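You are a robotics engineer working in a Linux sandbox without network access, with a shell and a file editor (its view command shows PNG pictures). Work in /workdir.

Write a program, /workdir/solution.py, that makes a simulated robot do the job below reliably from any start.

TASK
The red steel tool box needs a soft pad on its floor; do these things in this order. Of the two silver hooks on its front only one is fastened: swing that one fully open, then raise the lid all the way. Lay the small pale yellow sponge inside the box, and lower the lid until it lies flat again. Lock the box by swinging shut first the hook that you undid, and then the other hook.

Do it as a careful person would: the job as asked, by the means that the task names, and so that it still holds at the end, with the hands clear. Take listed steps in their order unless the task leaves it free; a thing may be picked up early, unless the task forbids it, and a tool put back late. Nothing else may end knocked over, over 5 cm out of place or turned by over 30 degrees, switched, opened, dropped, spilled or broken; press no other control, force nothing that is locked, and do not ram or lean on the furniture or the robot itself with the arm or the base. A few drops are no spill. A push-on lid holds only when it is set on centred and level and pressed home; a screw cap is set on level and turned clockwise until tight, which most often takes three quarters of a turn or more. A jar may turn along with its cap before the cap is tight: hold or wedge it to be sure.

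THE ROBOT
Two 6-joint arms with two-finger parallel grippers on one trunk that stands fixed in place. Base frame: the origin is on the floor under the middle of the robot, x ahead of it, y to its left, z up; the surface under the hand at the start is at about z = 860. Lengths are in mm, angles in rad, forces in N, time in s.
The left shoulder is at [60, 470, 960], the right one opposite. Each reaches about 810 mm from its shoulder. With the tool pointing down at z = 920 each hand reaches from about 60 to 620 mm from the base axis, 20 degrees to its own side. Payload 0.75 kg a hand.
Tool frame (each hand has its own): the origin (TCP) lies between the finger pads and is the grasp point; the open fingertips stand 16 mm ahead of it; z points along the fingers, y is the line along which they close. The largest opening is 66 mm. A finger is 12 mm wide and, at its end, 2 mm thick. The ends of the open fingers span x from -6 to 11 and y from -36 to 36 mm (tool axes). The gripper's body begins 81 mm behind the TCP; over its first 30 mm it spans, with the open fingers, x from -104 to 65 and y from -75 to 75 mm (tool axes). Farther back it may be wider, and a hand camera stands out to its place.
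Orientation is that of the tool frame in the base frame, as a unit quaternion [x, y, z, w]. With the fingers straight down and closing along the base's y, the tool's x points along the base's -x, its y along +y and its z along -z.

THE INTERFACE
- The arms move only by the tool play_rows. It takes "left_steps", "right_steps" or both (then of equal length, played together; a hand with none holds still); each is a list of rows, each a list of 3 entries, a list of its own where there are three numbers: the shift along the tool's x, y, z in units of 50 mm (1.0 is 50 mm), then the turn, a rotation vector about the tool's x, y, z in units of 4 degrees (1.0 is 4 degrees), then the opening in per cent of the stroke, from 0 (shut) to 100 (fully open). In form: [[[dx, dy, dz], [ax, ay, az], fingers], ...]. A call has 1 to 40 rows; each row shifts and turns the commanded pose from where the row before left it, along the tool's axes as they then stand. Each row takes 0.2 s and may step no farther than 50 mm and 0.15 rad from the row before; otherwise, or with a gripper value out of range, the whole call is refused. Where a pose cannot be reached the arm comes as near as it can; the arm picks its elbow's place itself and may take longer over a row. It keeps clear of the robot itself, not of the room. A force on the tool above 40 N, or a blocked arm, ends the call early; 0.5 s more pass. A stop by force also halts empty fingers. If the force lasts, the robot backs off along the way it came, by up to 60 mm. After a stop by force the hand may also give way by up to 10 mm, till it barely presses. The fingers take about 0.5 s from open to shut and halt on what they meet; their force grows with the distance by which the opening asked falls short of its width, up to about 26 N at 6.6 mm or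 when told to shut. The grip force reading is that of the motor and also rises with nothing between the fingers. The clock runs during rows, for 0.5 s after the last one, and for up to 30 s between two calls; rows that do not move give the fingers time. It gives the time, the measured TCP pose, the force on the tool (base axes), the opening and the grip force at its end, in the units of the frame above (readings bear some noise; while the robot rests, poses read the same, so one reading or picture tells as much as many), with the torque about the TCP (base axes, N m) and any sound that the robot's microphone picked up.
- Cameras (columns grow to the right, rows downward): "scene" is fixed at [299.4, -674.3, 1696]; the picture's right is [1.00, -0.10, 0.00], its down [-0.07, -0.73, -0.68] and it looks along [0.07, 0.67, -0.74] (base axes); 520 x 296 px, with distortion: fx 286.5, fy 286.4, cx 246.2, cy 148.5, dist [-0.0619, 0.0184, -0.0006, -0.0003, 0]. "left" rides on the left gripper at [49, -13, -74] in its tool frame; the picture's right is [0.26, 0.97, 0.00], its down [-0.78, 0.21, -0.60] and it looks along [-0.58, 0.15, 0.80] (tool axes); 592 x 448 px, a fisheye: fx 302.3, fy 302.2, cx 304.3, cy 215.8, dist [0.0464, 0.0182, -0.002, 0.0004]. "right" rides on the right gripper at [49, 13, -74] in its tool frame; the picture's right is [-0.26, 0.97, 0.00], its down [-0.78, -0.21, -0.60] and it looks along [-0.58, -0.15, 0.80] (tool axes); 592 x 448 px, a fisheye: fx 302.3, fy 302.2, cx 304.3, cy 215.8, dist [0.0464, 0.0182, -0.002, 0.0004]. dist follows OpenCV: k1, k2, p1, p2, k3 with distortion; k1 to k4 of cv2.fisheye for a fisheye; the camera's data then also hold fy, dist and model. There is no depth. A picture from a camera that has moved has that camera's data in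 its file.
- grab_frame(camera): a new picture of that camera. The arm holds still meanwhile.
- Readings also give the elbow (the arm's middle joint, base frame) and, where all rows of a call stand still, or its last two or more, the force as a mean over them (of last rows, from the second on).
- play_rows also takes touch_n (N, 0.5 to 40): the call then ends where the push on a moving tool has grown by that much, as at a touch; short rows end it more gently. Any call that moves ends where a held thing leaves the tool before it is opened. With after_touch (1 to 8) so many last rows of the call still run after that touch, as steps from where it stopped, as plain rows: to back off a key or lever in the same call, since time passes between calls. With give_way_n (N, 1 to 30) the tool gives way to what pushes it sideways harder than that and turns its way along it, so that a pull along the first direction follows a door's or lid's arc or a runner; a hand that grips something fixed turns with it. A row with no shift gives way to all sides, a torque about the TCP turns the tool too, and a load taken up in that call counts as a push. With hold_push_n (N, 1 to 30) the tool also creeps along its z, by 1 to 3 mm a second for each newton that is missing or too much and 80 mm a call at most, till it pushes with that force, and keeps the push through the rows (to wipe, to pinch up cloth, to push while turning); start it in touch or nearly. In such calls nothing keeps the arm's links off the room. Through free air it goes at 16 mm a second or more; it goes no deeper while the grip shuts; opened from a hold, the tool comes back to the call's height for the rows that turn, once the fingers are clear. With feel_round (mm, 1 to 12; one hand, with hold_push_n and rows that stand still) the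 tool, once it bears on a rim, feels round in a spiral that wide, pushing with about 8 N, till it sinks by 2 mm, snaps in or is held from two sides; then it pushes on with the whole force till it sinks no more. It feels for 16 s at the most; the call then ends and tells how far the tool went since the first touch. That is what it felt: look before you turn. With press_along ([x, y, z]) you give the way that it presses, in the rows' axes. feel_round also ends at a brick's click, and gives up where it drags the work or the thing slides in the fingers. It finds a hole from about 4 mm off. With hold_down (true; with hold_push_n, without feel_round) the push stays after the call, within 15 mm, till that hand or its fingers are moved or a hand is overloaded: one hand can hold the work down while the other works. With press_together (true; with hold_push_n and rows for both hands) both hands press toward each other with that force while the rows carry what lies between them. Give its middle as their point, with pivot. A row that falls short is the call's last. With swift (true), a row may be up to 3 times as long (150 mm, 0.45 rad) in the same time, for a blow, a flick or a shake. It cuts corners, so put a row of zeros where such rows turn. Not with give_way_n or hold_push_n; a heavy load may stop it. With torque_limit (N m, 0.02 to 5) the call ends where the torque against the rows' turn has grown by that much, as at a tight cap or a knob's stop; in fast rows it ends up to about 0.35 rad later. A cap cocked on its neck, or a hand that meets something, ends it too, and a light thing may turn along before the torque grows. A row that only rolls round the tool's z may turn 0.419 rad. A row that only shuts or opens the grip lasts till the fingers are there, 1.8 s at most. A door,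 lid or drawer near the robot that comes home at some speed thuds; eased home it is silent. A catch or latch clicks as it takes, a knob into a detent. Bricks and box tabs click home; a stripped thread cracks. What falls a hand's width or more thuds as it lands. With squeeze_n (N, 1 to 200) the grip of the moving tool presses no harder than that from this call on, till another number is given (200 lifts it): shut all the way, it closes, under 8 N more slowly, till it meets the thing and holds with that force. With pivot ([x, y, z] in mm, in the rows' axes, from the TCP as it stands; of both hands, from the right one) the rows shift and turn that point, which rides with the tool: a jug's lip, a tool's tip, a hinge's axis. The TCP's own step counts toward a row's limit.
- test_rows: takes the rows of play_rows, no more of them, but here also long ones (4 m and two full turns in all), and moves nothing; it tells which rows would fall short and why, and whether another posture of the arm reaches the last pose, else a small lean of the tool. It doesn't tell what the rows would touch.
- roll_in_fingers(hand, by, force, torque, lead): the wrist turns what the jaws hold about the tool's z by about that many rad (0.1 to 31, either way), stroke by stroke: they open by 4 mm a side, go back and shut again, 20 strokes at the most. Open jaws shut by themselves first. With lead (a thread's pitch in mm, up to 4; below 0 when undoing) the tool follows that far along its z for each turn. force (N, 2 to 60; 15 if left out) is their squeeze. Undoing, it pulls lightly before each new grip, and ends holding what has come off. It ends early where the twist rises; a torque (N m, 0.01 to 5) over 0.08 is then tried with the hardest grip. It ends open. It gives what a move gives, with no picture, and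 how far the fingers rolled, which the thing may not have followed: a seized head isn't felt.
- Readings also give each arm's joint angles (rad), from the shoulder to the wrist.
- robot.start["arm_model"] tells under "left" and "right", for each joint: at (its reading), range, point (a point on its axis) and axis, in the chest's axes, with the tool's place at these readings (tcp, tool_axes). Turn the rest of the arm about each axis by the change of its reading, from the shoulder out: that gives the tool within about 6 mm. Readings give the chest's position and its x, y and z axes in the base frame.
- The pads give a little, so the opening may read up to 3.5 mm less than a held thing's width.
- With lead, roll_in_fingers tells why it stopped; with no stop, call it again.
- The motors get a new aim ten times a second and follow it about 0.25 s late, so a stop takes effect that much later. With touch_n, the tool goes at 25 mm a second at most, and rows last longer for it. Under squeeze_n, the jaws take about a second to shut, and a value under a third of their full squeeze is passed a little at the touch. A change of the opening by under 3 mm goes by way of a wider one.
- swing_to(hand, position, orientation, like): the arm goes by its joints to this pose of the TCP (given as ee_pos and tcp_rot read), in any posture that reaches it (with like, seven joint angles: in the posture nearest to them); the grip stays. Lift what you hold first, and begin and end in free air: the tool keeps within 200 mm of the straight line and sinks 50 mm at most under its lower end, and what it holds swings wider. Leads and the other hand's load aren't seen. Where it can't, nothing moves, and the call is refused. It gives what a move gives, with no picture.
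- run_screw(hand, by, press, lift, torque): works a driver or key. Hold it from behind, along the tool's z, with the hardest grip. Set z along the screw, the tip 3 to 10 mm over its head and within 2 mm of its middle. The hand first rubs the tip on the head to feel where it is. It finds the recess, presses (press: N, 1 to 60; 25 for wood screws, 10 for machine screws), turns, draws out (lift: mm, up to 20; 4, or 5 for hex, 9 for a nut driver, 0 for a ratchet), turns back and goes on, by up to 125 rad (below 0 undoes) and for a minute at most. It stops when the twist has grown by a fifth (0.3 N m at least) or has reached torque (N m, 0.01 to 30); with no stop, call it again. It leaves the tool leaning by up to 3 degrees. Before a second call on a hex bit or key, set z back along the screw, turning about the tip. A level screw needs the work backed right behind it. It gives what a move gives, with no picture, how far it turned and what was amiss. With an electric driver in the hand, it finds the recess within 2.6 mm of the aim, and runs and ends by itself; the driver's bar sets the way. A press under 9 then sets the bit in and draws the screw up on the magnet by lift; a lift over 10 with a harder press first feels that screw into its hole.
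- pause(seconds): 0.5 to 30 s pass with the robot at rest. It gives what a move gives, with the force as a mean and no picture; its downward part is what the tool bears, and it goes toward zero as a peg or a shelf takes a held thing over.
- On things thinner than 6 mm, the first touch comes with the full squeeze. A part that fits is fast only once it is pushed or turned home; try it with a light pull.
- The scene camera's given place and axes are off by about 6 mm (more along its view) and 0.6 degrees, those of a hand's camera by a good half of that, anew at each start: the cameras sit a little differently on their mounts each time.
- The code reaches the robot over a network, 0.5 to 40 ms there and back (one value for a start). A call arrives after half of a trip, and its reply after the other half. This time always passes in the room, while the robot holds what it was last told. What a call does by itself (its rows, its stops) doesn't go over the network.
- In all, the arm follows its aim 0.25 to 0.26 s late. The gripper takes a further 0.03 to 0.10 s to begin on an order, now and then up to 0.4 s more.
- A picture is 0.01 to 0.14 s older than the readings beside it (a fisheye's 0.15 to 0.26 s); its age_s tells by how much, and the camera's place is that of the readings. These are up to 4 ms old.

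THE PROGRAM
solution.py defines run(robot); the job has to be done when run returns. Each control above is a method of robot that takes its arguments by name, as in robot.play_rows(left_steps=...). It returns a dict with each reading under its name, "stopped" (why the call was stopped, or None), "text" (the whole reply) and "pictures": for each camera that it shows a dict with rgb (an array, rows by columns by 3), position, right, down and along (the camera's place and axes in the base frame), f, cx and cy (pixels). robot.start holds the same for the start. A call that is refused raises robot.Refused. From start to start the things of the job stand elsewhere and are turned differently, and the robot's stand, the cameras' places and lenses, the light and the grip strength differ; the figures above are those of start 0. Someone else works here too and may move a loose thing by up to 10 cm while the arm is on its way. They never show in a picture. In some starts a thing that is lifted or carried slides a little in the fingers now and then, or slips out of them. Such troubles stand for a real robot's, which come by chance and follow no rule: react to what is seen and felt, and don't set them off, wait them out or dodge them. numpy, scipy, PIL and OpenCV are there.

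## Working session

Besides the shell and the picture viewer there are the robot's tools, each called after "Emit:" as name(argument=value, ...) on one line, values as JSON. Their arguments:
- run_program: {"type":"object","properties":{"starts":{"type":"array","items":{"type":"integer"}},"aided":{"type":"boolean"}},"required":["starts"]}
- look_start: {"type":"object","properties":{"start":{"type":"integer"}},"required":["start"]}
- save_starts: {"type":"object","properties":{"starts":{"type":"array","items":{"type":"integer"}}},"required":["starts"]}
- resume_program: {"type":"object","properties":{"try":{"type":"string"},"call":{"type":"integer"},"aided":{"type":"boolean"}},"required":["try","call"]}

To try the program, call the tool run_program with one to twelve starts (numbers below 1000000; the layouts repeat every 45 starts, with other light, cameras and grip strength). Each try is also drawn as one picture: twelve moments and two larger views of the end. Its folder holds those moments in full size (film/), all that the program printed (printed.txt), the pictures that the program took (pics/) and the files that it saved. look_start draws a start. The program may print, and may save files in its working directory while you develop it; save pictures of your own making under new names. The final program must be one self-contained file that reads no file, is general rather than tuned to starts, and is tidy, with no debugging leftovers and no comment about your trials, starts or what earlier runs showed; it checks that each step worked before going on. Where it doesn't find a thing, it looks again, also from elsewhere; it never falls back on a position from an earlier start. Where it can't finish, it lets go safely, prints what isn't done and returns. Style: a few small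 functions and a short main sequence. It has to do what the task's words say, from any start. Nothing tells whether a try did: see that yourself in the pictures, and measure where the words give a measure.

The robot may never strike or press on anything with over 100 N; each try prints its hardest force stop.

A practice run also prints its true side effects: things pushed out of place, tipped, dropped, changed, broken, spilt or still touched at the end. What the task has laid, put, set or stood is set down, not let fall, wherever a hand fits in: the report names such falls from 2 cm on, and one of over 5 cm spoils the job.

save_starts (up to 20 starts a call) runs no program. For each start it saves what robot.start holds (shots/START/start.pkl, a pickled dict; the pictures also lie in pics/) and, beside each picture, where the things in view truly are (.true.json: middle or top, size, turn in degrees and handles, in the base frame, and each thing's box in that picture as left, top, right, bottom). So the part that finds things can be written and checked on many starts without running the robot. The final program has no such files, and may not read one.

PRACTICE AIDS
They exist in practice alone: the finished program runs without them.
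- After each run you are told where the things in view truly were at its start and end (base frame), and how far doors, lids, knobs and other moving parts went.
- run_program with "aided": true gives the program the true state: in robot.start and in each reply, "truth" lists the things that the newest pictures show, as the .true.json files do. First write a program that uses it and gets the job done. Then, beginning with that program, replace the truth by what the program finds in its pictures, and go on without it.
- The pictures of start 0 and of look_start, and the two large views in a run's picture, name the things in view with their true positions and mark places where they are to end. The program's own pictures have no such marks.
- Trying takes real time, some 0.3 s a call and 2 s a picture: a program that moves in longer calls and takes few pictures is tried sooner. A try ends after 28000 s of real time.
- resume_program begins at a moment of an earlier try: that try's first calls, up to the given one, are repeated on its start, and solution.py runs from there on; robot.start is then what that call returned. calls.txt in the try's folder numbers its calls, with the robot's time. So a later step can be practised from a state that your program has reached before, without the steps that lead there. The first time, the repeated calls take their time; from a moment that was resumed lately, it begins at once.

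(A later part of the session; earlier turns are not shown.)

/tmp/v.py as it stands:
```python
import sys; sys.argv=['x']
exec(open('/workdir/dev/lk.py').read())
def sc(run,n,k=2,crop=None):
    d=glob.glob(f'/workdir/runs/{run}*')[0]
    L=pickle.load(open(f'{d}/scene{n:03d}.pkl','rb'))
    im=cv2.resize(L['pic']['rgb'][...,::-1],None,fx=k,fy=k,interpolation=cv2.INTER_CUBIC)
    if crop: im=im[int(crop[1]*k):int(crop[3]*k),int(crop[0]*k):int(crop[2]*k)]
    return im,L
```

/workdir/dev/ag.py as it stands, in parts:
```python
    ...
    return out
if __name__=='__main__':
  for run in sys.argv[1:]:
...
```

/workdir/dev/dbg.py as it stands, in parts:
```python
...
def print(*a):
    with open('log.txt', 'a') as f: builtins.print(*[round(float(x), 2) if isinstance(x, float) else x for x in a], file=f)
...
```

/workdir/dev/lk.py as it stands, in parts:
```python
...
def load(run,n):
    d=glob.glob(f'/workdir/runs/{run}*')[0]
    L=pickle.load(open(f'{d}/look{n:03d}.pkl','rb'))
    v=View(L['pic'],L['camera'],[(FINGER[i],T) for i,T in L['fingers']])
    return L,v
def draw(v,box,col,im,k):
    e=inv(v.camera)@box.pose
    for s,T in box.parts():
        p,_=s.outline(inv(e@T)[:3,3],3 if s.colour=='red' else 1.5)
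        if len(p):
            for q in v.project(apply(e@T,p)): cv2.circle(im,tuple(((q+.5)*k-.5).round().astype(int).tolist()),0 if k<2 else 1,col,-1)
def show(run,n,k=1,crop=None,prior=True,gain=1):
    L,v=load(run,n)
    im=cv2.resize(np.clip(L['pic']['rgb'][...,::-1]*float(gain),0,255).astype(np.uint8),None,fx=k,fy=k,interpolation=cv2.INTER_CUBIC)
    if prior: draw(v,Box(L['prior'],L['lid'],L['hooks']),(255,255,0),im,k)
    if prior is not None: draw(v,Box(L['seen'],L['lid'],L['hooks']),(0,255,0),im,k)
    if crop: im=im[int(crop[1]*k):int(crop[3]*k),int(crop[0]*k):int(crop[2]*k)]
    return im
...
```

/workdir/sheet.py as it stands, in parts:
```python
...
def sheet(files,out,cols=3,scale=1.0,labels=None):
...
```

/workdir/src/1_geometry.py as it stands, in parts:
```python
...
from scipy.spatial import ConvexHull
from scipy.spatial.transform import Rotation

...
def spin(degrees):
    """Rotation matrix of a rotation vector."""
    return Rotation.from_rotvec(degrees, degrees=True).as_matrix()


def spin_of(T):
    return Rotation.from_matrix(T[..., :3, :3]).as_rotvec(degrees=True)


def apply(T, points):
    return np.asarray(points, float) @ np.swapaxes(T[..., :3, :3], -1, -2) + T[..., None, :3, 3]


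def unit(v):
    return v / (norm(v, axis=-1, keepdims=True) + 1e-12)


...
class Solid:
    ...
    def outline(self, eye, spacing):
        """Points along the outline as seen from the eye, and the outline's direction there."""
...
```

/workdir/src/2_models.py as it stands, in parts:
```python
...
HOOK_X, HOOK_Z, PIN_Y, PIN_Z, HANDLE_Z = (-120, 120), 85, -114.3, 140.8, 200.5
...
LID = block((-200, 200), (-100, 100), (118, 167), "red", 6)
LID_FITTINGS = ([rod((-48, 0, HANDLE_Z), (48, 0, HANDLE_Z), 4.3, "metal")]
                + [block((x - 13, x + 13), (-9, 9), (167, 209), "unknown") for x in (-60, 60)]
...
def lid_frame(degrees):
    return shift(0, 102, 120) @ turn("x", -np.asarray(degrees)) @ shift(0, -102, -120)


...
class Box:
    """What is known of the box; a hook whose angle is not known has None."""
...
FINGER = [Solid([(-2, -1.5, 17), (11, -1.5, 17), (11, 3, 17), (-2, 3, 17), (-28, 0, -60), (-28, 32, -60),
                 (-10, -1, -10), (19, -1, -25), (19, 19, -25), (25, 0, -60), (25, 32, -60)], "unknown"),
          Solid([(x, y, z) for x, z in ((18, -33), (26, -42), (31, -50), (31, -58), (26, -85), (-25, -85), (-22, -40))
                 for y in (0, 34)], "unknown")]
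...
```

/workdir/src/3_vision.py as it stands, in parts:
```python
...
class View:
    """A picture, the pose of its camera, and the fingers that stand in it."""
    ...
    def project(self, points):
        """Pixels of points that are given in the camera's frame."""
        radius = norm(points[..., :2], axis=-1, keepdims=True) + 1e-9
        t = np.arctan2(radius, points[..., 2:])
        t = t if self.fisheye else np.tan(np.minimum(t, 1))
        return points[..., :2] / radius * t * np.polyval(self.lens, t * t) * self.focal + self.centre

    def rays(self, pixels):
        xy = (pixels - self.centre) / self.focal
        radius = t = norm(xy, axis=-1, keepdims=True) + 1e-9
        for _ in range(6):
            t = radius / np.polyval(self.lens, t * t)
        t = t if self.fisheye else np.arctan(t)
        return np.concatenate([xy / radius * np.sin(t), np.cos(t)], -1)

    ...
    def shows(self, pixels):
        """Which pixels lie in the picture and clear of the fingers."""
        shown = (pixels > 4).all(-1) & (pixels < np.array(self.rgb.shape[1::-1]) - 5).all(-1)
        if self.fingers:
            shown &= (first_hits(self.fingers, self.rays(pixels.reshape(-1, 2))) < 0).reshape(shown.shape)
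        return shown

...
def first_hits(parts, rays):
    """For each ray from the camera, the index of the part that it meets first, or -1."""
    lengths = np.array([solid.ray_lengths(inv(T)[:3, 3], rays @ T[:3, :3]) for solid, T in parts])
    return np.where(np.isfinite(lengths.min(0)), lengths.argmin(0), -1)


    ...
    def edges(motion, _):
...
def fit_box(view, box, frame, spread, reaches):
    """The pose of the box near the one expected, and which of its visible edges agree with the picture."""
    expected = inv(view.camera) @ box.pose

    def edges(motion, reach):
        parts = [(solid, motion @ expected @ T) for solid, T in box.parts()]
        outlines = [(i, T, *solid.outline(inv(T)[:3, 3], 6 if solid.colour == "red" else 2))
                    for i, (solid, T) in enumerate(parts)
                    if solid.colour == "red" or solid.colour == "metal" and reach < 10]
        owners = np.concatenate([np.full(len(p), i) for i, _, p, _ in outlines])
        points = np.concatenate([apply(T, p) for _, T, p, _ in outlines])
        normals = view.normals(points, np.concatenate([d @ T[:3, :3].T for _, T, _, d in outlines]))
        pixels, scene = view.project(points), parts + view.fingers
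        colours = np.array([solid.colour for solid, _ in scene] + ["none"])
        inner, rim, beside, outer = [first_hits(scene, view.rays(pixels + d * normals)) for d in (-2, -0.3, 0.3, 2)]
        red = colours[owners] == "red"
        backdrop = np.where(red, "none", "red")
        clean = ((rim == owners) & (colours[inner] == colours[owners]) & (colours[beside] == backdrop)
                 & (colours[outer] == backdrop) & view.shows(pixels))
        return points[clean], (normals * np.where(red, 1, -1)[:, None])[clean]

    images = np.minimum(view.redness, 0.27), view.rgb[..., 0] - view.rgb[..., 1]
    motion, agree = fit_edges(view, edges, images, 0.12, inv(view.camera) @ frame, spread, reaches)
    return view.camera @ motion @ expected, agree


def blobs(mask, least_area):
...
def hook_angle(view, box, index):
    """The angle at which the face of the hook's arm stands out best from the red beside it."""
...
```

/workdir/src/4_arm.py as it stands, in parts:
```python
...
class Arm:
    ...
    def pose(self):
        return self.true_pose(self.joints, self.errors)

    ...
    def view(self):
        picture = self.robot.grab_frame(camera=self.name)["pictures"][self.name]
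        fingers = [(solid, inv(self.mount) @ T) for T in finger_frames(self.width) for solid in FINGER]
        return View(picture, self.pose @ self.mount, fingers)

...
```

View /tmp/a.png

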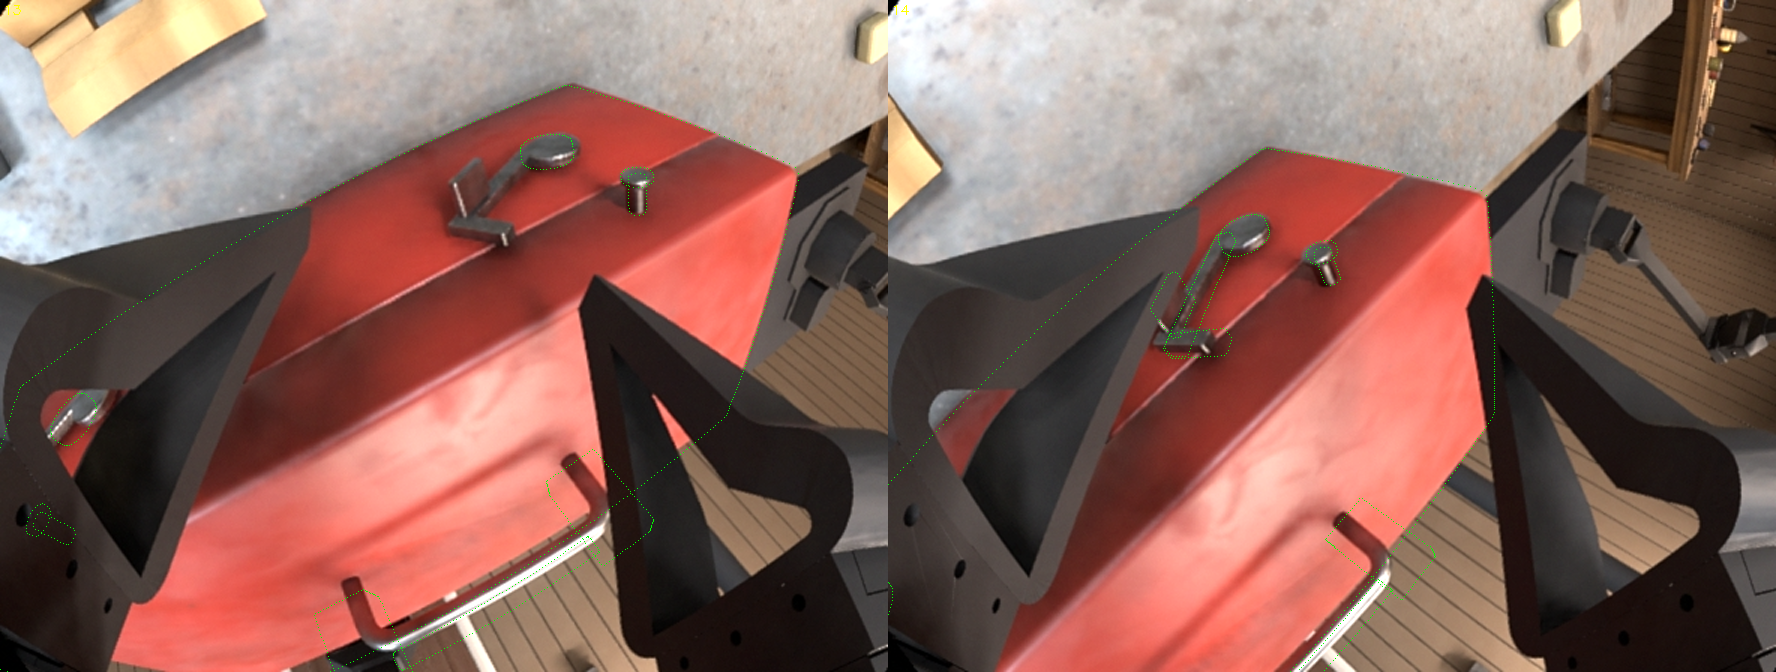

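```bash
cd /workdir; cat > /tmp/w.py <<'E'
exec(open('/tmp/v.py').read())
L,v=load('016_start9',13)
print(L['pic']['f'],L['pic']['fy'],L['pic']['cx'],L['pic']['cy'],L['pic']['dist'])
ims=[]
rng=np.random.default_rng(0)
best=[]
for i in range(40):
    p=L['pose']@pose(spin(rng.normal(size=3)*1.5),rng.normal(size=3)*5)@inv(L['pose'])@L['prior'] if i else L['prior']
    s,a=fit_box(v,Box(p,0,L['hooks']),L['pose'],(20,20,20,4,4,4),(20,10,5,3,3))
    best.append((a.sum(),len(a),s))
best.sort(key=lambda b:-b[0])
for a,n,s in best[:40:3]: print(a,n,((inv(s)@L['pose'])-(inv(L['prior'])@L['pose']))[:3,3],spin_of(inv(L['prior'])@s), hook_angle(v,Box(s,0,L['hooks']),0))
for P in (L['prior'],best[0][2]):
    im=cv2.resize(L['pic']['rgb'][...,::-1],None,fx=1.5,fy=1.5,interpolation=cv2.INTER_CUBIC); draw(v,Box(P,0,[60,60]),(0,255,0),im,1.5); ims.append(im)
sheet(ims,'/tmp/a.png',2,1,['prior','best'])
E
python3 /tmp/w.py
```

```text
302.3 302.2 304.3 215.8 [ 0.05  0.02 -0.    0.  ]
155 188 [-0.32 -0.56  1.89] [ 0.33  1.54 -0.07] 58.438191785445674
154 188 [-0.27 -0.61  1.87] [ 0.31  1.52 -0.06] 58.51005800583431
154 188 [-0.26 -0.6   1.88] [ 0.32  1.52 -0.07] 58.504635355014514
128 180 [-2.02  3.77 -4.91] [ 0.87 -0.51 -0.52] 55.09266360719676
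127 181 [-1.95  3.73 -4.92] [ 0.86 -0.52 -0.52] 55.17384723943742
127 181 [-2.19  3.75 -4.94] [ 0.87 -0.49 -0.51] 54.998967310803046
126 180 [-1.92  3.76 -4.92] [ 0.87 -0.53 -0.53] 55.16634825908459
126 180 [-1.92  3.79 -4.94] [ 0.87 -0.53 -0.54] 55.149180274355004
126 180 [-1.72  3.95 -4.78] [ 0.93 -0.53 -0.58] 55.05024754819591
125 180 [-1.9   3.88 -4.86] [ 0.9  -0.52 -0.55] 55.022348870999906
124 181 [-2.1   3.71 -5.  ] [ 0.85 -0.52 -0.51] 55.12096113344489
124 180 [-1.96  3.74 -4.94] [ 0.86 -0.53 -0.52] 55.14461301297383
124 180 [-1.98  3.77 -4.93] [ 0.87 -0.53 -0.52] 55.102760193616355
122 180 [-1.81  3.83 -4.9 ] [ 0.88 -0.54 -0.55] 55.16761115372052
```

View /tmp/a.png

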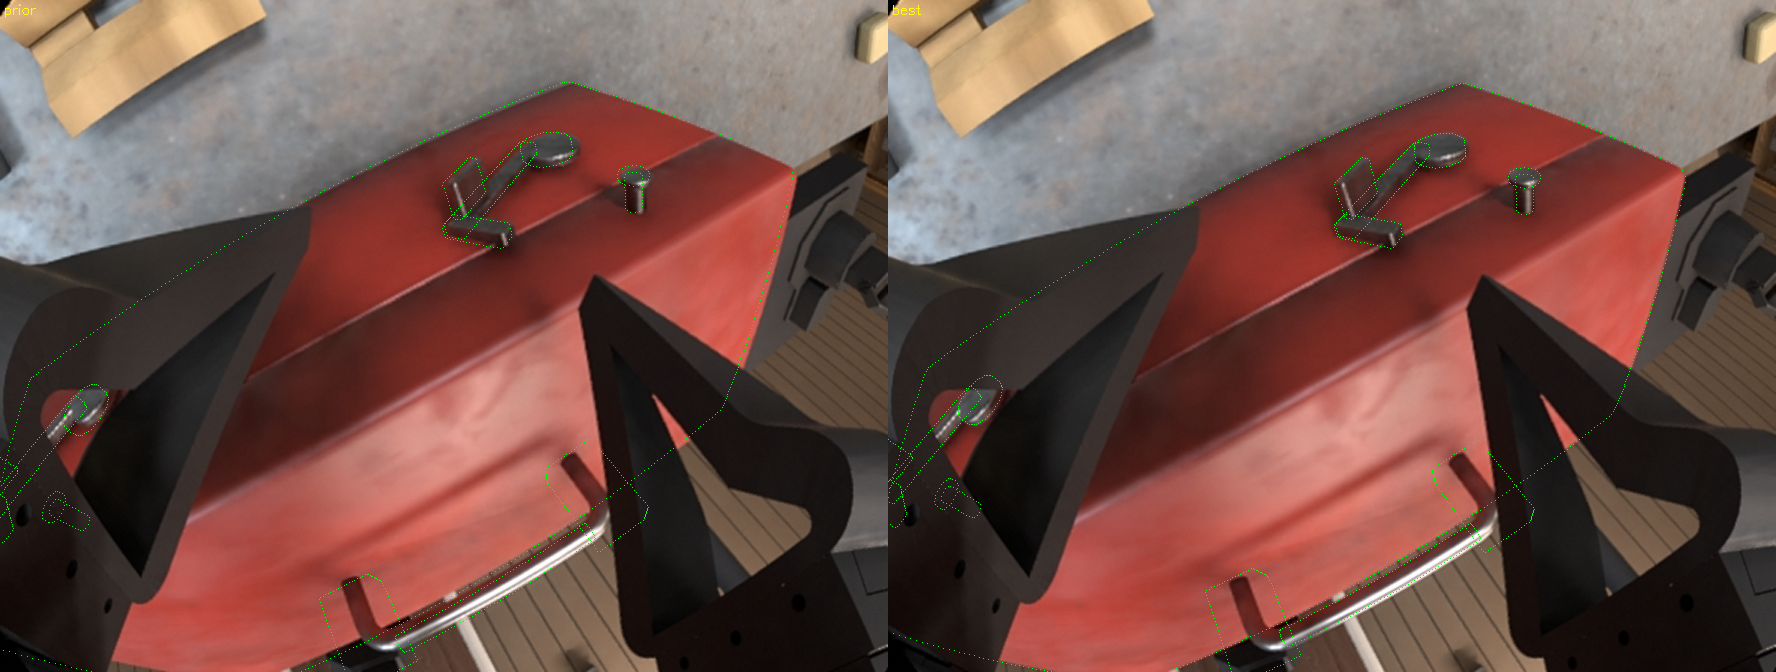

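```bash
cd /workdir; cat > dev/bench.py <<'E'
exec(open('/tmp/v.py').read())
import time,re,os
from multiprocessing import Pool
files=sorted(glob.glob('runs/01[56]*/look*.pkl'))
def doubt_of(L):
    return None
def work(f):
    L=pickle.load(open(f,'rb'))
    v=View(L['pic'],L['camera'],[(FINGER[i],T) for i,T in L['fingers']])
    box=Box(L['prior'],L['lid'],L['hooks'])
    width=abs((L['mount']@L['fingers'][0][1])[1,3])*2
    far=width>55
    sp=(3 if far else 1)*np.repeat([3,.5],3)
    out={}
    R=(70,40,20,10,5,3,3)
    for k in (0,2,3,4):
        s,a=fit_box(v,box,L['pose'],sp,R[k:]+(3,)*(k>2))
        out[k]=(int(a.sum()),len(a),(inv(s)@L['pose'])[:3,3]-(inv(L['prior'])@L['pose'])[:3,3])
    return f,far,out
if __name__=='__main__':
    t=time.time()
    with Pool(2) as p: res=p.map(work,files[::1],8)
    pickle.dump(res,open('/tmp/bench.pkl','wb')); print(len(res),time.time()-t)
E
cp /tmp/v.py dev/v.py; sed -i 's#/tmp/v.py#/workdir/dev/v.py#' dev/bench.py; OMP_NUM_THREADS=1 OPENBLAS_NUM_THREADS=1 python3 dev/bench.py; cat > /tmp/w.py <<'E'
import pickle,numpy as np
np.set_printoptions(precision=1,suppress=True)
res=pickle.load(open('/tmp/bench.pkl','rb'))
n=0
for f,far,o in res:
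    b=max(o,key=lambda k:o[k][0]); cur=o[0 if far else 2]
    if np.linalg.norm(cur[2]-o[b][2])>1.5 or o[b][0]<0.7*o[b][1] or o[b][0]<40:
        n+=1; print(f[5:-4],'F' if far else 'n',*[f'{k}:{v[0]}/{v[1]}' for k,v in o.items()],cur[2],o[b][2])
print(n,len(res))
E
python3 /tmp/w.py | cut -c1-140 | awk 'NR<=60 || /^[0-9]+ [0-9]+$/'
```

```text
365 68.44989323616028
015_start0/look011 n 0:55/86 2:56/86 3:54/86 4:55/86 [ 1.   1.5 -0.5] [ 1.   1.5 -0.5]
015_start19/look002 F 0:104/161 2:116/161 3:122/161 4:142/171 [ 2.2  3.4 -4.4] [-8.5 -4.9 15.5]
015_start19/look003 n 0:79/116 2:79/116 3:79/116 4:79/116 [-0.  -0.3 -0.3] [-0.  -0.3 -0.3]
015_start19/look005 n 0:72/105 2:72/105 3:72/105 4:72/105 [ 0.1  0.1 -0.1] [ 0.1  0.1 -0.1]
015_start19/look025 n 0:48/71 2:48/71 3:18/70 4:18/69 [ 9.5  4.6 -2.8] [ 9.5  4.6 -2.8]
015_start19/look033 n 0:75/108 2:75/108 3:75/108 4:75/108 [-0.   0.1  0.2] [-0.   0.1  0.2]
015_start19/look034 F 0:137/165 2:137/165 3:148/168 4:145/164 [ 3.8  8.1 -0.5] [-5.4  1.2 15.2]
015_start19/look035 n 0:76/113 2:76/113 3:76/113 4:76/113 [ 0.   0.1 -0.1] [ 0.   0.1 -0.1]
015_start22/look003 n 0:68/100 2:68/100 3:68/100 4:68/100 [ 0.2 -0.5  0.2] [ 0.2 -0.5  0.2]
015_start34/look006 n 0:63/92 2:63/92 3:63/92 4:63/92 [-0.2  0.2  0.6] [-0.2  0.2  0.6]
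015_start43/look001 F 0:287/427 2:287/427 3:287/427 4:287/427 [ 0.5 -3.8 -1.6] [ 0.5 -3.8 -1.6]
015_start43/look005 n 0:49/74 2:49/74 3:49/74 4:49/74 [ 0.1  0.  -0.1] [ 0.1  0.  -0.1]
015_start43/look010 F 0:132/159 2:133/159 3:133/159 4:142/159 [-4.6 -1.7  2.3] [-7.1 -1.   2.3]
015_start43/look027 n 0:51/77 2:51/77 3:51/77 4:51/77 [-0.1  0.1  0.7] [-0.1  0.1  0.7]
015_start9/look003 n 0:65/97 2:65/97 3:65/97 4:65/97 [-0.2 -0.7  0.3] [-0.2 -0.7  0.3]
016_start11/look003 n 0:7/37 2:7/37 3:7/37 4:7/37 [ 0.1 -0.3  0. ] [ 0.1 -0.3  0. ]
016_start11/look007 n 0:9/38 2:9/38 3:9/38 4:9/38 [ 0.1 -0.3  0.3] [ 0.1 -0.3  0.3]
016_start11/look011 n 0:9/38 2:9/38 3:9/38 4:9/38 [ 0.  -0.2  0.4] [ 0.  -0.2  0.4]
016_start11/look015 n 0:8/38 2:8/38 3:8/38 4:8/38 [ 0.1 -0.4  0.3] [ 0.1 -0.4  0.3]
016_start2/look016 n 0:8/112 2:9/115 3:0/123 4:0/123 [-5.  -4.8 -2.1] [-5.  -4.8 -2.1]
016_start22/look003 n 0:58/88 2:58/88 3:58/88 4:58/88 [ 0.1 -0.2  0.3] [ 0.1 -0.2  0.3]
016_start22/look009 F 0:153/193 2:152/193 3:152/194 4:174/212 [ 0.2  4.1 -7.6] [-0.3  1.  -1.5]
016_start22/look013 n 0:80/115 2:80/115 3:80/115 4:80/115 [ 0.3 -0.   1.1] [ 0.3 -0.   1.1]
016_start22/look031 n 0:59/89 2:59/89 3:59/89 4:59/89 [-0.1  0.1  0.4] [-0.1  0.1  0.4]
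016_start34/look005 n 0:58/88 2:58/88 3:58/88 4:58/88 [-0.2  0.1  1. ] [-0.2  0.1  1. ]
016_start34/look012 F 0:121/178 2:120/178 3:156/184 4:156/184 [ 1.2  2.8 -6.4] [ 2.7 -1.4  0.7]
016_start34/look015 F 0:114/178 2:115/178 3:164/182 4:164/182 [-0.4  4.3 -6.4] [ 1.  -0.8  1.2]
016_start34/look016 F 0:95/140 2:94/140 3:117/141 4:119/129 [ 2.2 -1.9  2.6] [ 0.3 -2.6  4.5]
016_start34/look019 F 0:119/179 2:115/179 3:164/183 4:165/183 [-1.2  4.7 -6.4] [ 0.1 -0.   1.4]
016_start34/look024 F 0:124/179 2:123/179 3:164/185 4:164/185 [ 0.7  2.9 -7. ] [ 1.7 -1.5  0.1]
016_start34/look025 F 0:95/141 2:95/141 3:121/129 4:120/130 [ 2.2 -1.6  2.5] [ 0.8 -2.1  4.1]
016_start34/look028 F 0:126/179 2:126/179 3:161/183 4:161/183 [-0.8  3.9 -5.3] [ 0.  -0.3  1.8]
016_start34/look029 F 0:108/141 2:105/141 3:122/135 4:119/129 [ 1.5 -1.4  2.6] [ 0.5 -1.7  3.7]
016_start34/look033 F 0:110/179 2:109/179 3:161/182 4:161/182 [-0.7  4.3 -6.8] [ 0.3 -0.5  1.5]
016_start34/look038 F 0:127/179 2:127/179 3:162/185 4:162/185 [ 0.6  3.3 -7.1] [ 1.7 -0.9  0.1]
016_start34/look043 F 0:119/179 2:115/179 3:160/182 4:160/182 [-0.1  3.9 -6.9] [ 1.3 -0.8  0.8]
016_start34/look046 F 0:110/179 2:109/179 3:165/183 4:165/183 [ 0.1  4.2 -7.4] [ 1.3 -1.1  0.9]
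016_start34/look052 F 0:133/178 2:133/178 3:157/183 4:157/183 [ 0.2  2.7 -5.8] [ 1.4 -1.5  1.1]
016_start34/look053 F 0:117/140 2:119/141 3:122/143 4:121/142 [ 1.5 -2.   3.2] [ 0.4 -2.4  4.2]
016_start34/look055 F 0:118/179 2:118/179 3:161/184 4:161/184 [-0.8  3.8 -6.4] [ 0.3 -0.7  1.1]
016_start34/look056 F 0:93/141 2:93/141 3:94/141 4:116/129 [ 2.4 -1.2  2.2] [ 0.3 -2.   4.5]
016_start34/look059 F 0:114/179 2:114/179 3:163/183 4:163/183 [-1.1  5.  -6.1] [0.2 0.2 1.7]
016_start9/look003 n 0:68/100 2:68/100 3:68/100 4:68/100 [-0.1 -0.3  0.1] [-0.1 -0.3  0.1]
016_start9/look010 F 0:129/182 2:130/182 3:160/189 4:160/189 [ 0.3  3.  -6.1] [ 1.4 -1.1  0.4]
016_start9/look011 F 0:96/142 2:94/142 3:104/142 4:92/142 [ 2.7 -1.1  2. ] [ 2.  -1.5  3.3]
016_start9/look013 F 0:124/181 2:124/181 3:154/188 4:154/188 [-1.9  3.7 -4.9] [-0.2 -0.6  1.8]
016_start9/look014 F 0:88/142 2:88/142 3:90/142 4:100/139 [ 3.4 -1.1  1.6] [-0.1 -0.1  1.9]
016_start9/look016 F 0:124/181 2:125/181 3:154/187 4:154/187 [-2.2  4.3 -5. ] [-0.6 -0.   2.3]
016_start9/look021 F 0:133/181 2:133/181 3:163/189 4:162/189 [-0.2  2.5 -6.6] [ 1.  -1.8  0.1]
016_start9/look022 F 0:88/140 2:86/140 3:88/140 4:99/140 [ 3.1 -0.5  1.1] [0.4 0.4 1.6]
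016_start9/look025 F 0:131/180 2:131/180 3:153/188 4:153/188 [-2.1  3.2 -4.5] [-0.6 -0.9  2.1]
016_start9/look026 F 0:92/143 2:92/143 3:91/143 4:103/141 [ 3.1 -0.4  1. ] [0.5 0.3 1.5]
016_start9/look029 F 0:127/183 2:154/186 3:154/186 4:154/186 [-2.2  4.1 -5.4] [-0.6 -0.7  1.9]
016_start9/look032 F 0:104/140 2:102/139 3:117/141 4:115/140 [-0.4  2.   0.4] [-1.9  1.7  1.6]
016_start9/look036 F 0:97/141 2:97/141 3:120/141 4:89/139 [ 3.  -1.1  2.2] [ 1.3 -1.5  4.4]
016_start9/look038 F 0:134/182 2:137/182 3:157/188 4:157/188 [-2.   3.5 -4.6] [-0.8 -0.7  2.1]
016_start9/look039 F 0:94/143 2:94/143 3:96/143 4:104/142 [ 2.4 -0.4  1.4] [-0.1  0.   1.6]
016_start9/look042 F 0:127/183 2:128/183 3:154/186 4:154/186 [-1.3  3.9 -4.8] [-0.1 -0.7  2.3]
016_start9/look048 F 0:98/144 2:97/144 3:97/144 4:103/143 [2.9 0.2 1.7] [0.6 0.5 1.6]
016_start9/look050 F 0:136/182 2:137/182 3:136/182 4:154/188 [-1.3  3.  -4.2] [-0.3 -0.9  1.8]
61 365
```

```bash
cd /workdir; cat > /tmp/w.py <<'E'
exec(open('/workdir/dev/v.py').read())
ims=[]
def ov(L,v,P,k=1.3):
    im=cv2.resize(np.clip(L['pic']['rgb'][...,::-1]*1.2,0,255).astype(np.uint8),None,fx=k,fy=k,interpolation=cv2.INTER_CUBIC); draw(v,Box(P,L['lid'],L['hooks']),(0,255,0),im,k); return im
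L,v=load('015_start19',2); box=Box(L['prior'],0,L['hooks'])
for R in((70,40,20,10,5,3,3),(5,3,3,3)):
    s,a=fit_box(v,box,L['pose'],3*np.repeat([3,.5],3),R); ims.append(ov(L,v,s))
L,v=load('015_start19',3); ims.append(ov(L,v,L['seen']))
L,v=load('016_start11',3); ims.append(ov(L,v,L['seen']))
sheet(ims,'/tmp/a.png',2,1,['coarse','fine','near','11 near'])
E
python3 /tmp/w.py
```

```text
(no output)
```

View /tmp/a.png

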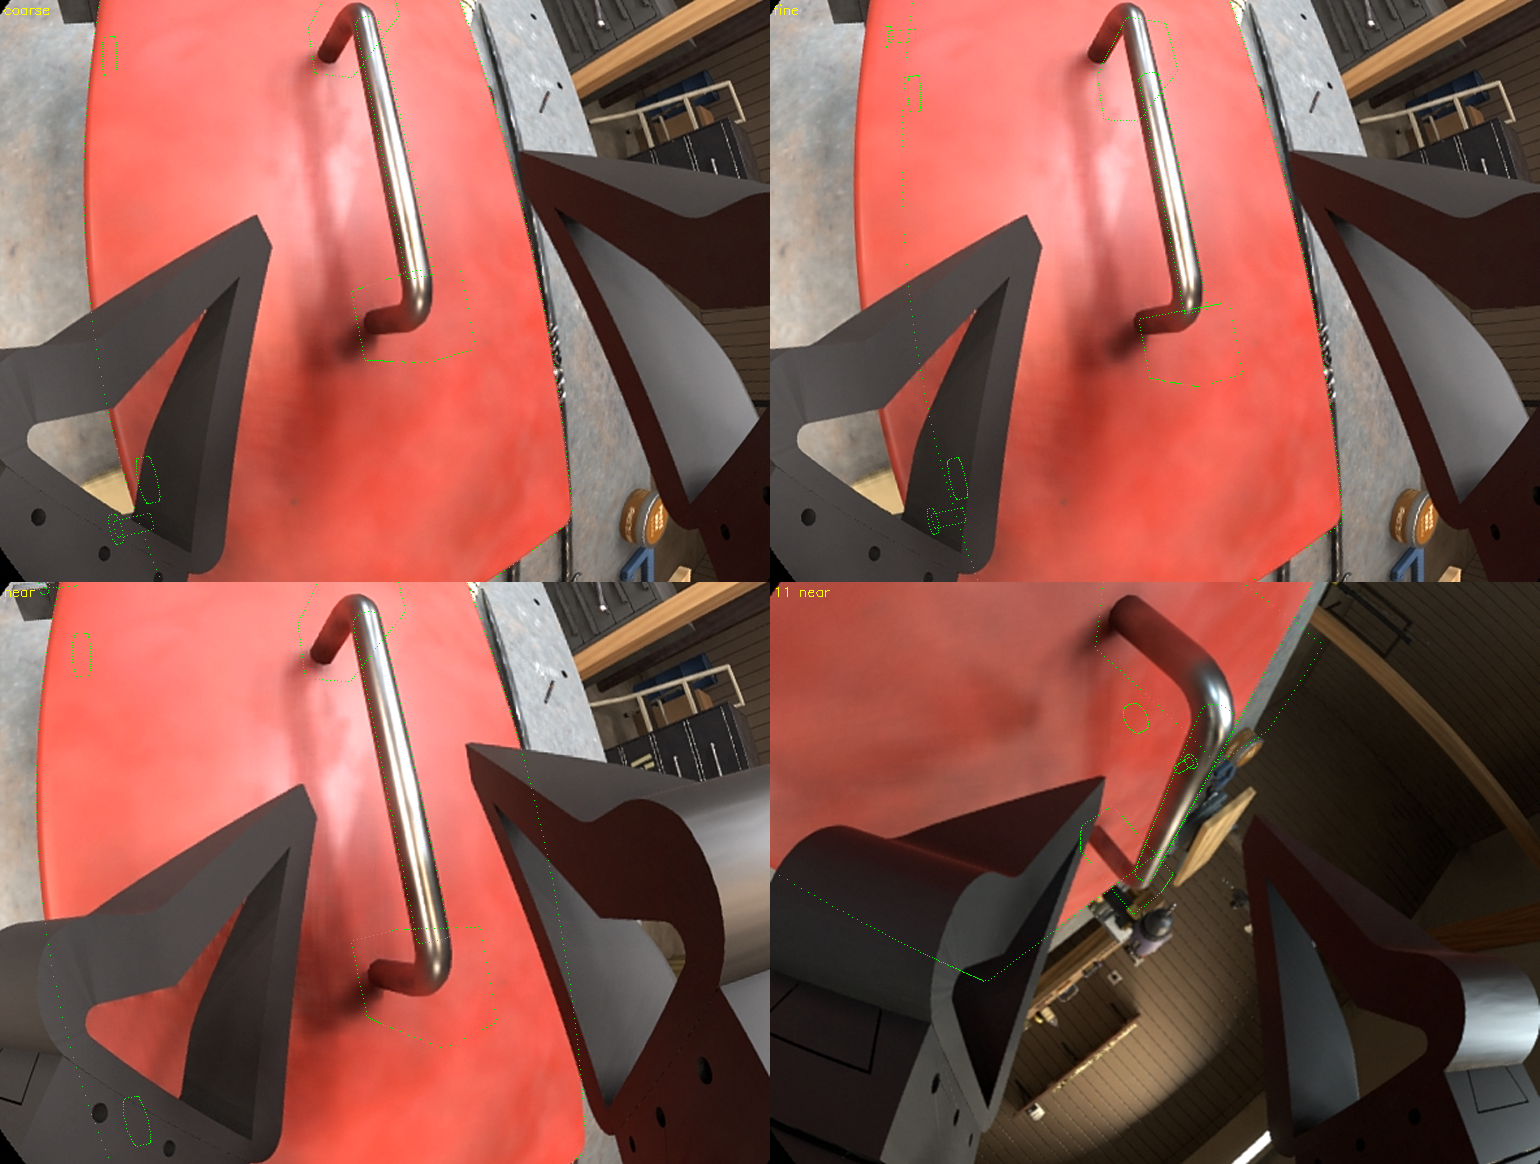

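```bash
cd /workdir; python3 - <<'E'
p='src/3_vision.py'; s=open(p).read()
old=s[s.index("    def edges(motion, reach):\n        parts = [(solid, motion @ expected"):s.index("    images = np.minimum(view.redness")]
new='''    def edges(motion, reach):
        parts = [(solid, motion @ expected @ T) for solid, T in box.parts()]
        outlines = [(i, T, *solid.outline(inv(T)[:3, 3], 6 if solid.colour == "red" else 2))
                    for i, (solid, T) in enumerate(parts) if solid.colour != "unknown"]
        owners = np.concatenate([np.full(len(p), i) for i, _, p, _ in outlines])
        points = np.concatenate([apply(T, p) for _, T, p, _ in outlines])
        normals = view.normals(points, np.concatenate([d @ T[:3, :3].T for _, T, _, d in outlines]))
        pixels, scene = view.project(points), parts + view.fingers
        colours = np.array([solid.colour for solid, _ in scene] + ["none"])
        inner, rim, beside, outer = [first_hits(scene, view.rays(pixels + d * normals)) for d in (-2, -0.3, 0.3, 2)]
        red = colours[owners] == "red"
        backdrop = np.where(red, "none", "red")
        clean = ((rim == owners) & (colours[inner] == colours[owners]) & (colours[beside] == backdrop)
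                 & (colours[outer] == backdrop) & view.shows(pixels))
        handle = colours[owners] == "chrome"
        near_handle = (cdist(pixels, pixels[handle & (rim == owners)]) < min(reach, 20)).any(1)
        upward = (motion @ expected @ lid_frame(box.lid))[:3, 2]
        mirrors_lid = handle & (unit(view.rays(pixels + normals) - view.rays(pixels)) @ upward < -0.2)
        clean &= np.where(red, ~near_handle, ~mirrors_lid & (reach < 10))
        return points[clean], (normals * np.where(red, 1, -1)[:, None])[clean]

'''
s=s.replace(old,new); open(p,'w').write(s)
p='src/2_models.py'; s=open(p).read()
s=s.replace('(48, 0, HANDLE_Z), 4.3, "metal")','(48, 0, HANDLE_Z), 4.3, "chrome")'); open(p,'w').write(s)
p='src/1_geometry.py'; s=open(p).read()
s=s.replace("from scipy.spatial.transform","from scipy.spatial.distance import cdist\nfrom scipy.spatial.transform"); open(p,'w').write(s)
E
cp /tmp/bench.pkl /tmp/bench0.pkl; sed -i 's/for k in (0,2,3,4)/for k in (0,2,4)/' dev/bench.py; OMP_NUM_THREADS=1 OPENBLAS_NUM_THREADS=1 python3 dev/bench.py; cat > dev/bshow.py <<'E'
import pickle,numpy as np
np.set_printoptions(precision=1,suppress=True)
res=pickle.load(open('/tmp/bench.pkl','rb')); old={f:o for f,_,o in pickle.load(open('/tmp/bench0.pkl','rb'))}
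n=0
for f,far,o in res:
    k=0 if far else 2
    b=max(o,key=lambda k:o[k][0]/max(o[k][1],1)); cur=o[k]
    if (np.linalg.norm(cur[2]-o[b][2])>1.5) or cur[0]<0.75*cur[1] or cur[0]<35:
        n+=1; print(f[5:-4],'F' if far else 'n',*[f'{k}:{v[0]}/{v[1]}' for k,v in o.items()],cur[2],o[b][2],old[f][k][2])
print(n,len(res))
E
python3 dev/bshow.py | cut -c1-140 | awk 'NR<=45 || /^[0-9]+ [0-9]+$/'
```

```text
365 53.23100662231445
015_start0/look011 n 0:55/86 2:56/86 4:55/86 [ 1.   1.5 -0.5] [ 1.   1.5 -0.5] [ 1.   1.5 -0.5]
015_start0/look021 n 0:54/75 2:54/75 4:57/75 [ 2.  -0.3  1.4] [ 1.9 -0.1  1.3] [ 2.  -0.3  1.4]
015_start0/look022 n 0:51/71 2:51/71 4:49/71 [-0.8  0.2 -0.1] [-0.8  0.1 -0.1] [-0.8  0.2 -0.1]
015_start0/look023 n 0:90/124 2:90/124 4:90/124 [-3.6 -0.7  1. ] [-3.6 -0.7  1. ] [-3.6 -0.7  1. ]
015_start19/look025 n 0:48/71 2:48/71 4:18/69 [ 9.5  4.6 -2.8] [ 9.5  4.6 -2.8] [ 9.5  4.6 -2.8]
015_start19/look026 n 0:43/60 2:43/60 4:43/60 [ 0.8 -0.1 -1.4] [ 0.8 -0.1 -1.4] [ 0.8 -0.1 -1.4]
015_start19/look027 n 0:43/61 2:43/61 4:42/61 [-0.4 -0.1  0.1] [-0.4 -0.1  0.1] [-0.4 -0.1  0.1]
015_start19/look028 n 0:83/114 2:83/114 4:83/114 [-1.3 -1.3  1.1] [-1.3 -1.3  1.1] [-1.3 -1.3  1.1]
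015_start43/look001 F 0:247/388 2:247/388 4:247/386 [-0.  -2.4  0.7] [ 0.1 -2.6  0.5] [ 0.5 -3.8 -1.6]
016_start11/look003 n 0:0/0 2:0/0 4:0/0 [0. 0. 0.] [0. 0. 0.] [ 0.1 -0.3  0. ]
016_start11/look007 n 0:0/0 2:0/0 4:0/0 [ 0. -0.  0.] [ 0. -0.  0.] [ 0.1 -0.3  0.3]
016_start11/look011 n 0:0/0 2:0/0 4:0/0 [0. 0. 0.] [0. 0. 0.] [ 0.  -0.2  0.4]
016_start11/look015 n 0:0/0 2:0/0 4:0/0 [-0.  0.  0.] [-0.  0.  0.] [ 0.1 -0.4  0.3]
016_start2/look016 n 0:8/112 2:9/115 4:0/123 [-5.  -4.8 -2.1] [-5.  -4.8 -2.1] [-5.  -4.8 -2.1]
14 365
```

```bash
cd /workdir; grep -n "near_handle\|folded\|linspace(-62" src/*.py | cut -c1-140; cp -r src bak/src_016b; grep -h -B6 -A3 "thud" runs/016_start22/log.txt | cut -c1-120; grep -h -A8 "swing_lid (0" runs/015_start43/log.txt | cut -c1-120
```

```text
src/2_models.py:54:    + [(x, y, -95, 15) for x in (-15, 10) for y in np.linspace(-62, 62, 6)]
src/3_vision.py:140:        near_handle = (cdist(pixels, pixels[handle & (rim == owners)]) < min(reach, 20)).any(1)
src/3_vision.py:143:        clean &= np.where(red, ~near_handle, ~mirrors_lid & (reach < 10))
src/4_arm.py:140:        """Go to a pose by the joints, above a height: a long arm draws its shoulder back, a folded one lifts straight up."
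src/4_arm.py:142:        folded = np.clip((line[:, 2:3] - 70) / 40, 0, 1)
src/4_arm.py:143:        drawn_back = line[:, None] - (rise * (1 - folded))[..., None] * np.eye(6)[1]
src/4_arm.py:144:        raised = shift(0, 0, 5 * rise * folded) @ links(self.side, drawn_back)[2]
  look16 l 115/129 [-0.   1.1  0.7] [ 0.1 -0.2 -0.1] left=60.0 lid=105.0 right=60.0
   off [-1.4  0.1  1.5]
  look17 l 112/127 [ 0.1 -0.4 -0.4] [ 0.1 -0.1 -0. ] left=60.0 lid=105.0 right=60.0
   off [-0.8 -0.6 -0.5]
pinch 7.3 [-2.  -2.2 -0.7]
carried 6.5 [ 2.4  0.8 -7.1]
   sound 304.1 ['heard: thud']
carried 6.5 [ 4.1  1.8 -6.4]
   held lid -0.0
  scene13 442/484 [0.3 0.8 0.1] [3.6 2.4]
== swing_lid (0,)
plan 1 0.09 478.0 [-0.5  -0.84 -0.22] [-0.5  -0.56 -0.66]
  scene12 398/423 [-0.1  0.  -0. ] [1.9 3.1]
  look15 l 130/153 [ 0.2 -0.  -0.1] [-0.   0.1  0. ] left=60.0 lid=105.0 right=60.0
  look16 l 92/117 [0.6 0.4 0.1] [ 0. -0.  0.] left=60.0 lid=105.0 right=60.0
   off [0.4 0.9 0.4]
pinch 9.7 [ 0.8 -0.1  1. ]
   sound 293.9 ['heard: thud']
carried 6.4 [ 2.7  2.8 -5.5]
```

```bash
cd /workdir; cat > /tmp/w.py <<'E'
exec(open('/workdir/dev/v.py').read())
sheet([show('015_start0',11,1.2,None,False,1.5),show('015_start0',23,1.2,None,False,1.5),show('015_start19',25,1.2,None,False,1.5),show('015_start43',1,1.2,None,False,1.5)],'/tmp/a.png',2,1,['0/11','0/23','19/25','43/1'])
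E
python3 /tmp/w.py
```

```text
(no output)
```

View /tmp/a.png

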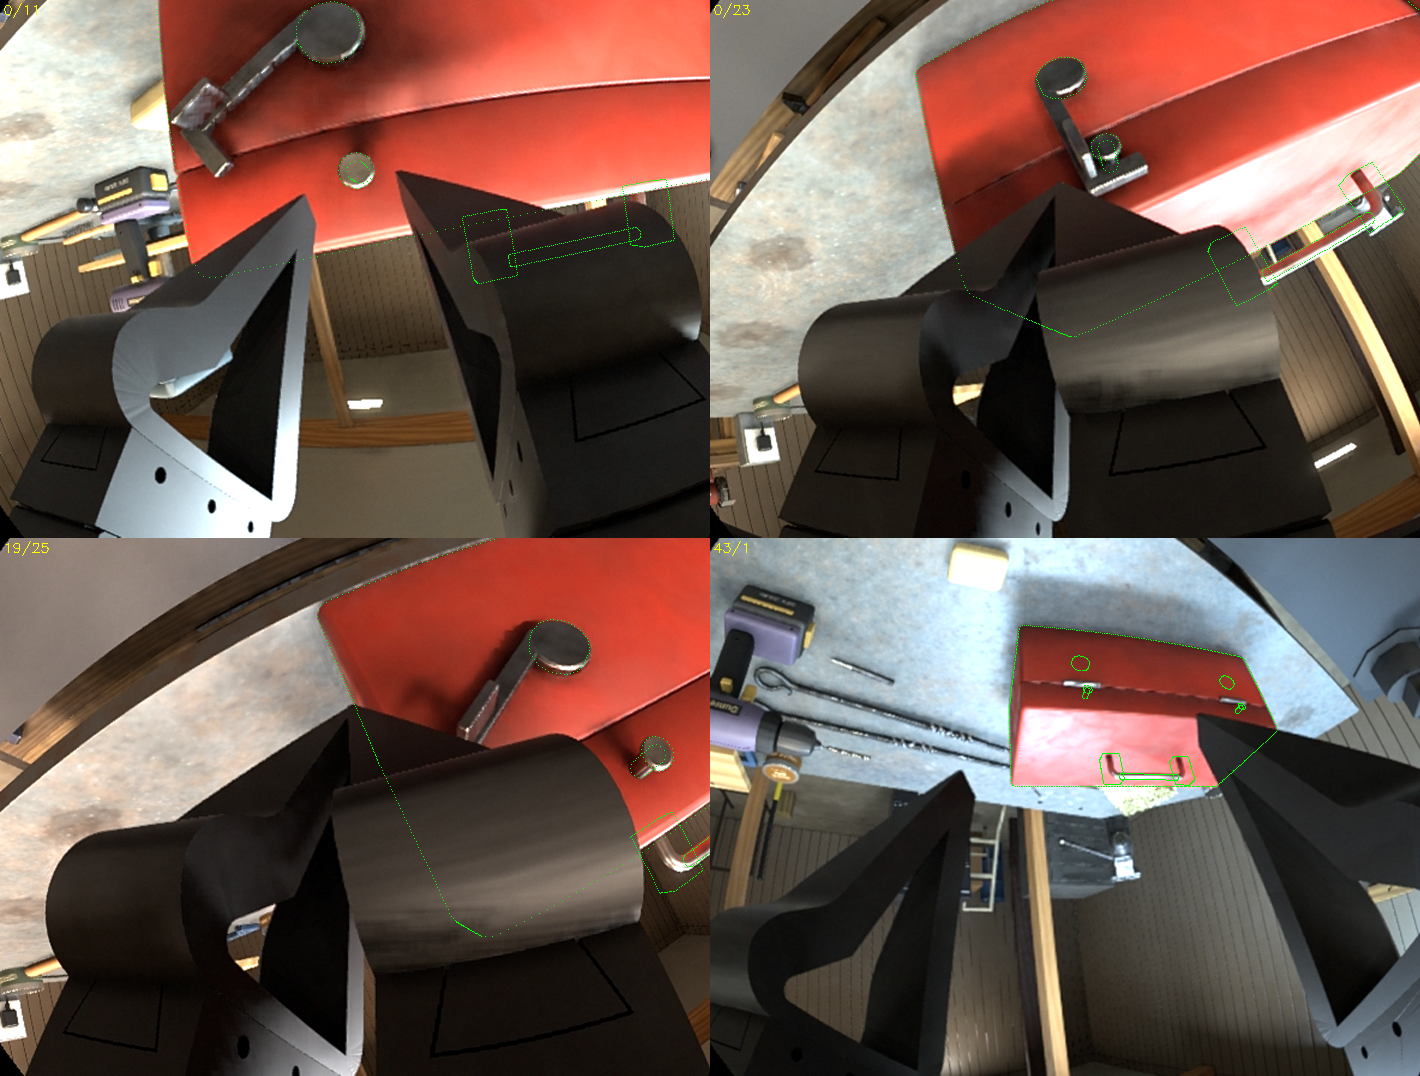

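```bash
cd /workdir; cat > /tmp/w.py <<'E'
exec(open('/workdir/dev/v.py').read())
ims=[];labs=[]
for run in ('016_start22','015_start43'):
    d=f'runs/{run}'
    looks=[pickle.load(open(f,'rb')) for f in sorted(glob.glob(d+'/look*.pkl'))]
    for f in sorted(glob.glob(d+'/pics/*_left.png'))[1:]:
        im=cv2.imread(f)
        if any(np.abs(im[::8,::8,::-1].astype(int)-L['pic']['rgb'][::8,::8]).mean()<0.5 for L in looks): continue
        L=[l for l in looks if l['name']=='left'][0]; v=View(L['pic'],np.eye(4))
        k=1.5; x0,y0=130,20
        c=cv2.resize(np.clip(im[y0:y0+300,x0:x0+340]*1.5,0,255).astype(np.uint8),None,fx=k,fy=k,interpolation=cv2.INTER_CUBIC)
        for p,col in (((2.5,0,2),(0,255,0)),((2.5,0,12),(255,255,0)),((2.5,0,-8),(0,255,255))):
            q=(v.project(apply(inv(L['mount']),[p]))[0]-[x0,y0]+.5)*k
            cv2.circle(c,tuple(q.round().astype(int).tolist()),3,col,-1)
        ims.append(c); labs.append(f[5:])
sheet(ims,'/tmp/a.png',3,1,labs); print(labs)
E
python3 /tmp/w.py; grep -h -A9 "swing_lid" runs/016_start22/log.txt | grep "plan\|pinch\|carried\|held"
```

```text
['016_start22/pics/106_left.png', '016_start22/pics/147_left.png', '015_start43/pics/103_left.png', '015_start43/pics/140_left.png', '015_start43/pics/142_left.png']
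plan 1 0.06 496.0 [-0.5  -0.3  -0.81] [-0.5  -0.3  -0.81]
pinch 9.4 [-0.5 -0.1 -1.7]
carried 7.2 [ 4.5  0.7 -4.2]
plan 1 0.02 507.0 [-0.26 -0.88 -0.41] [-0.26 -0.62 -0.74]
pinch 7.3 [-2.  -2.2 -0.7]
carried 6.5 [ 2.4  0.8 -7.1]
```

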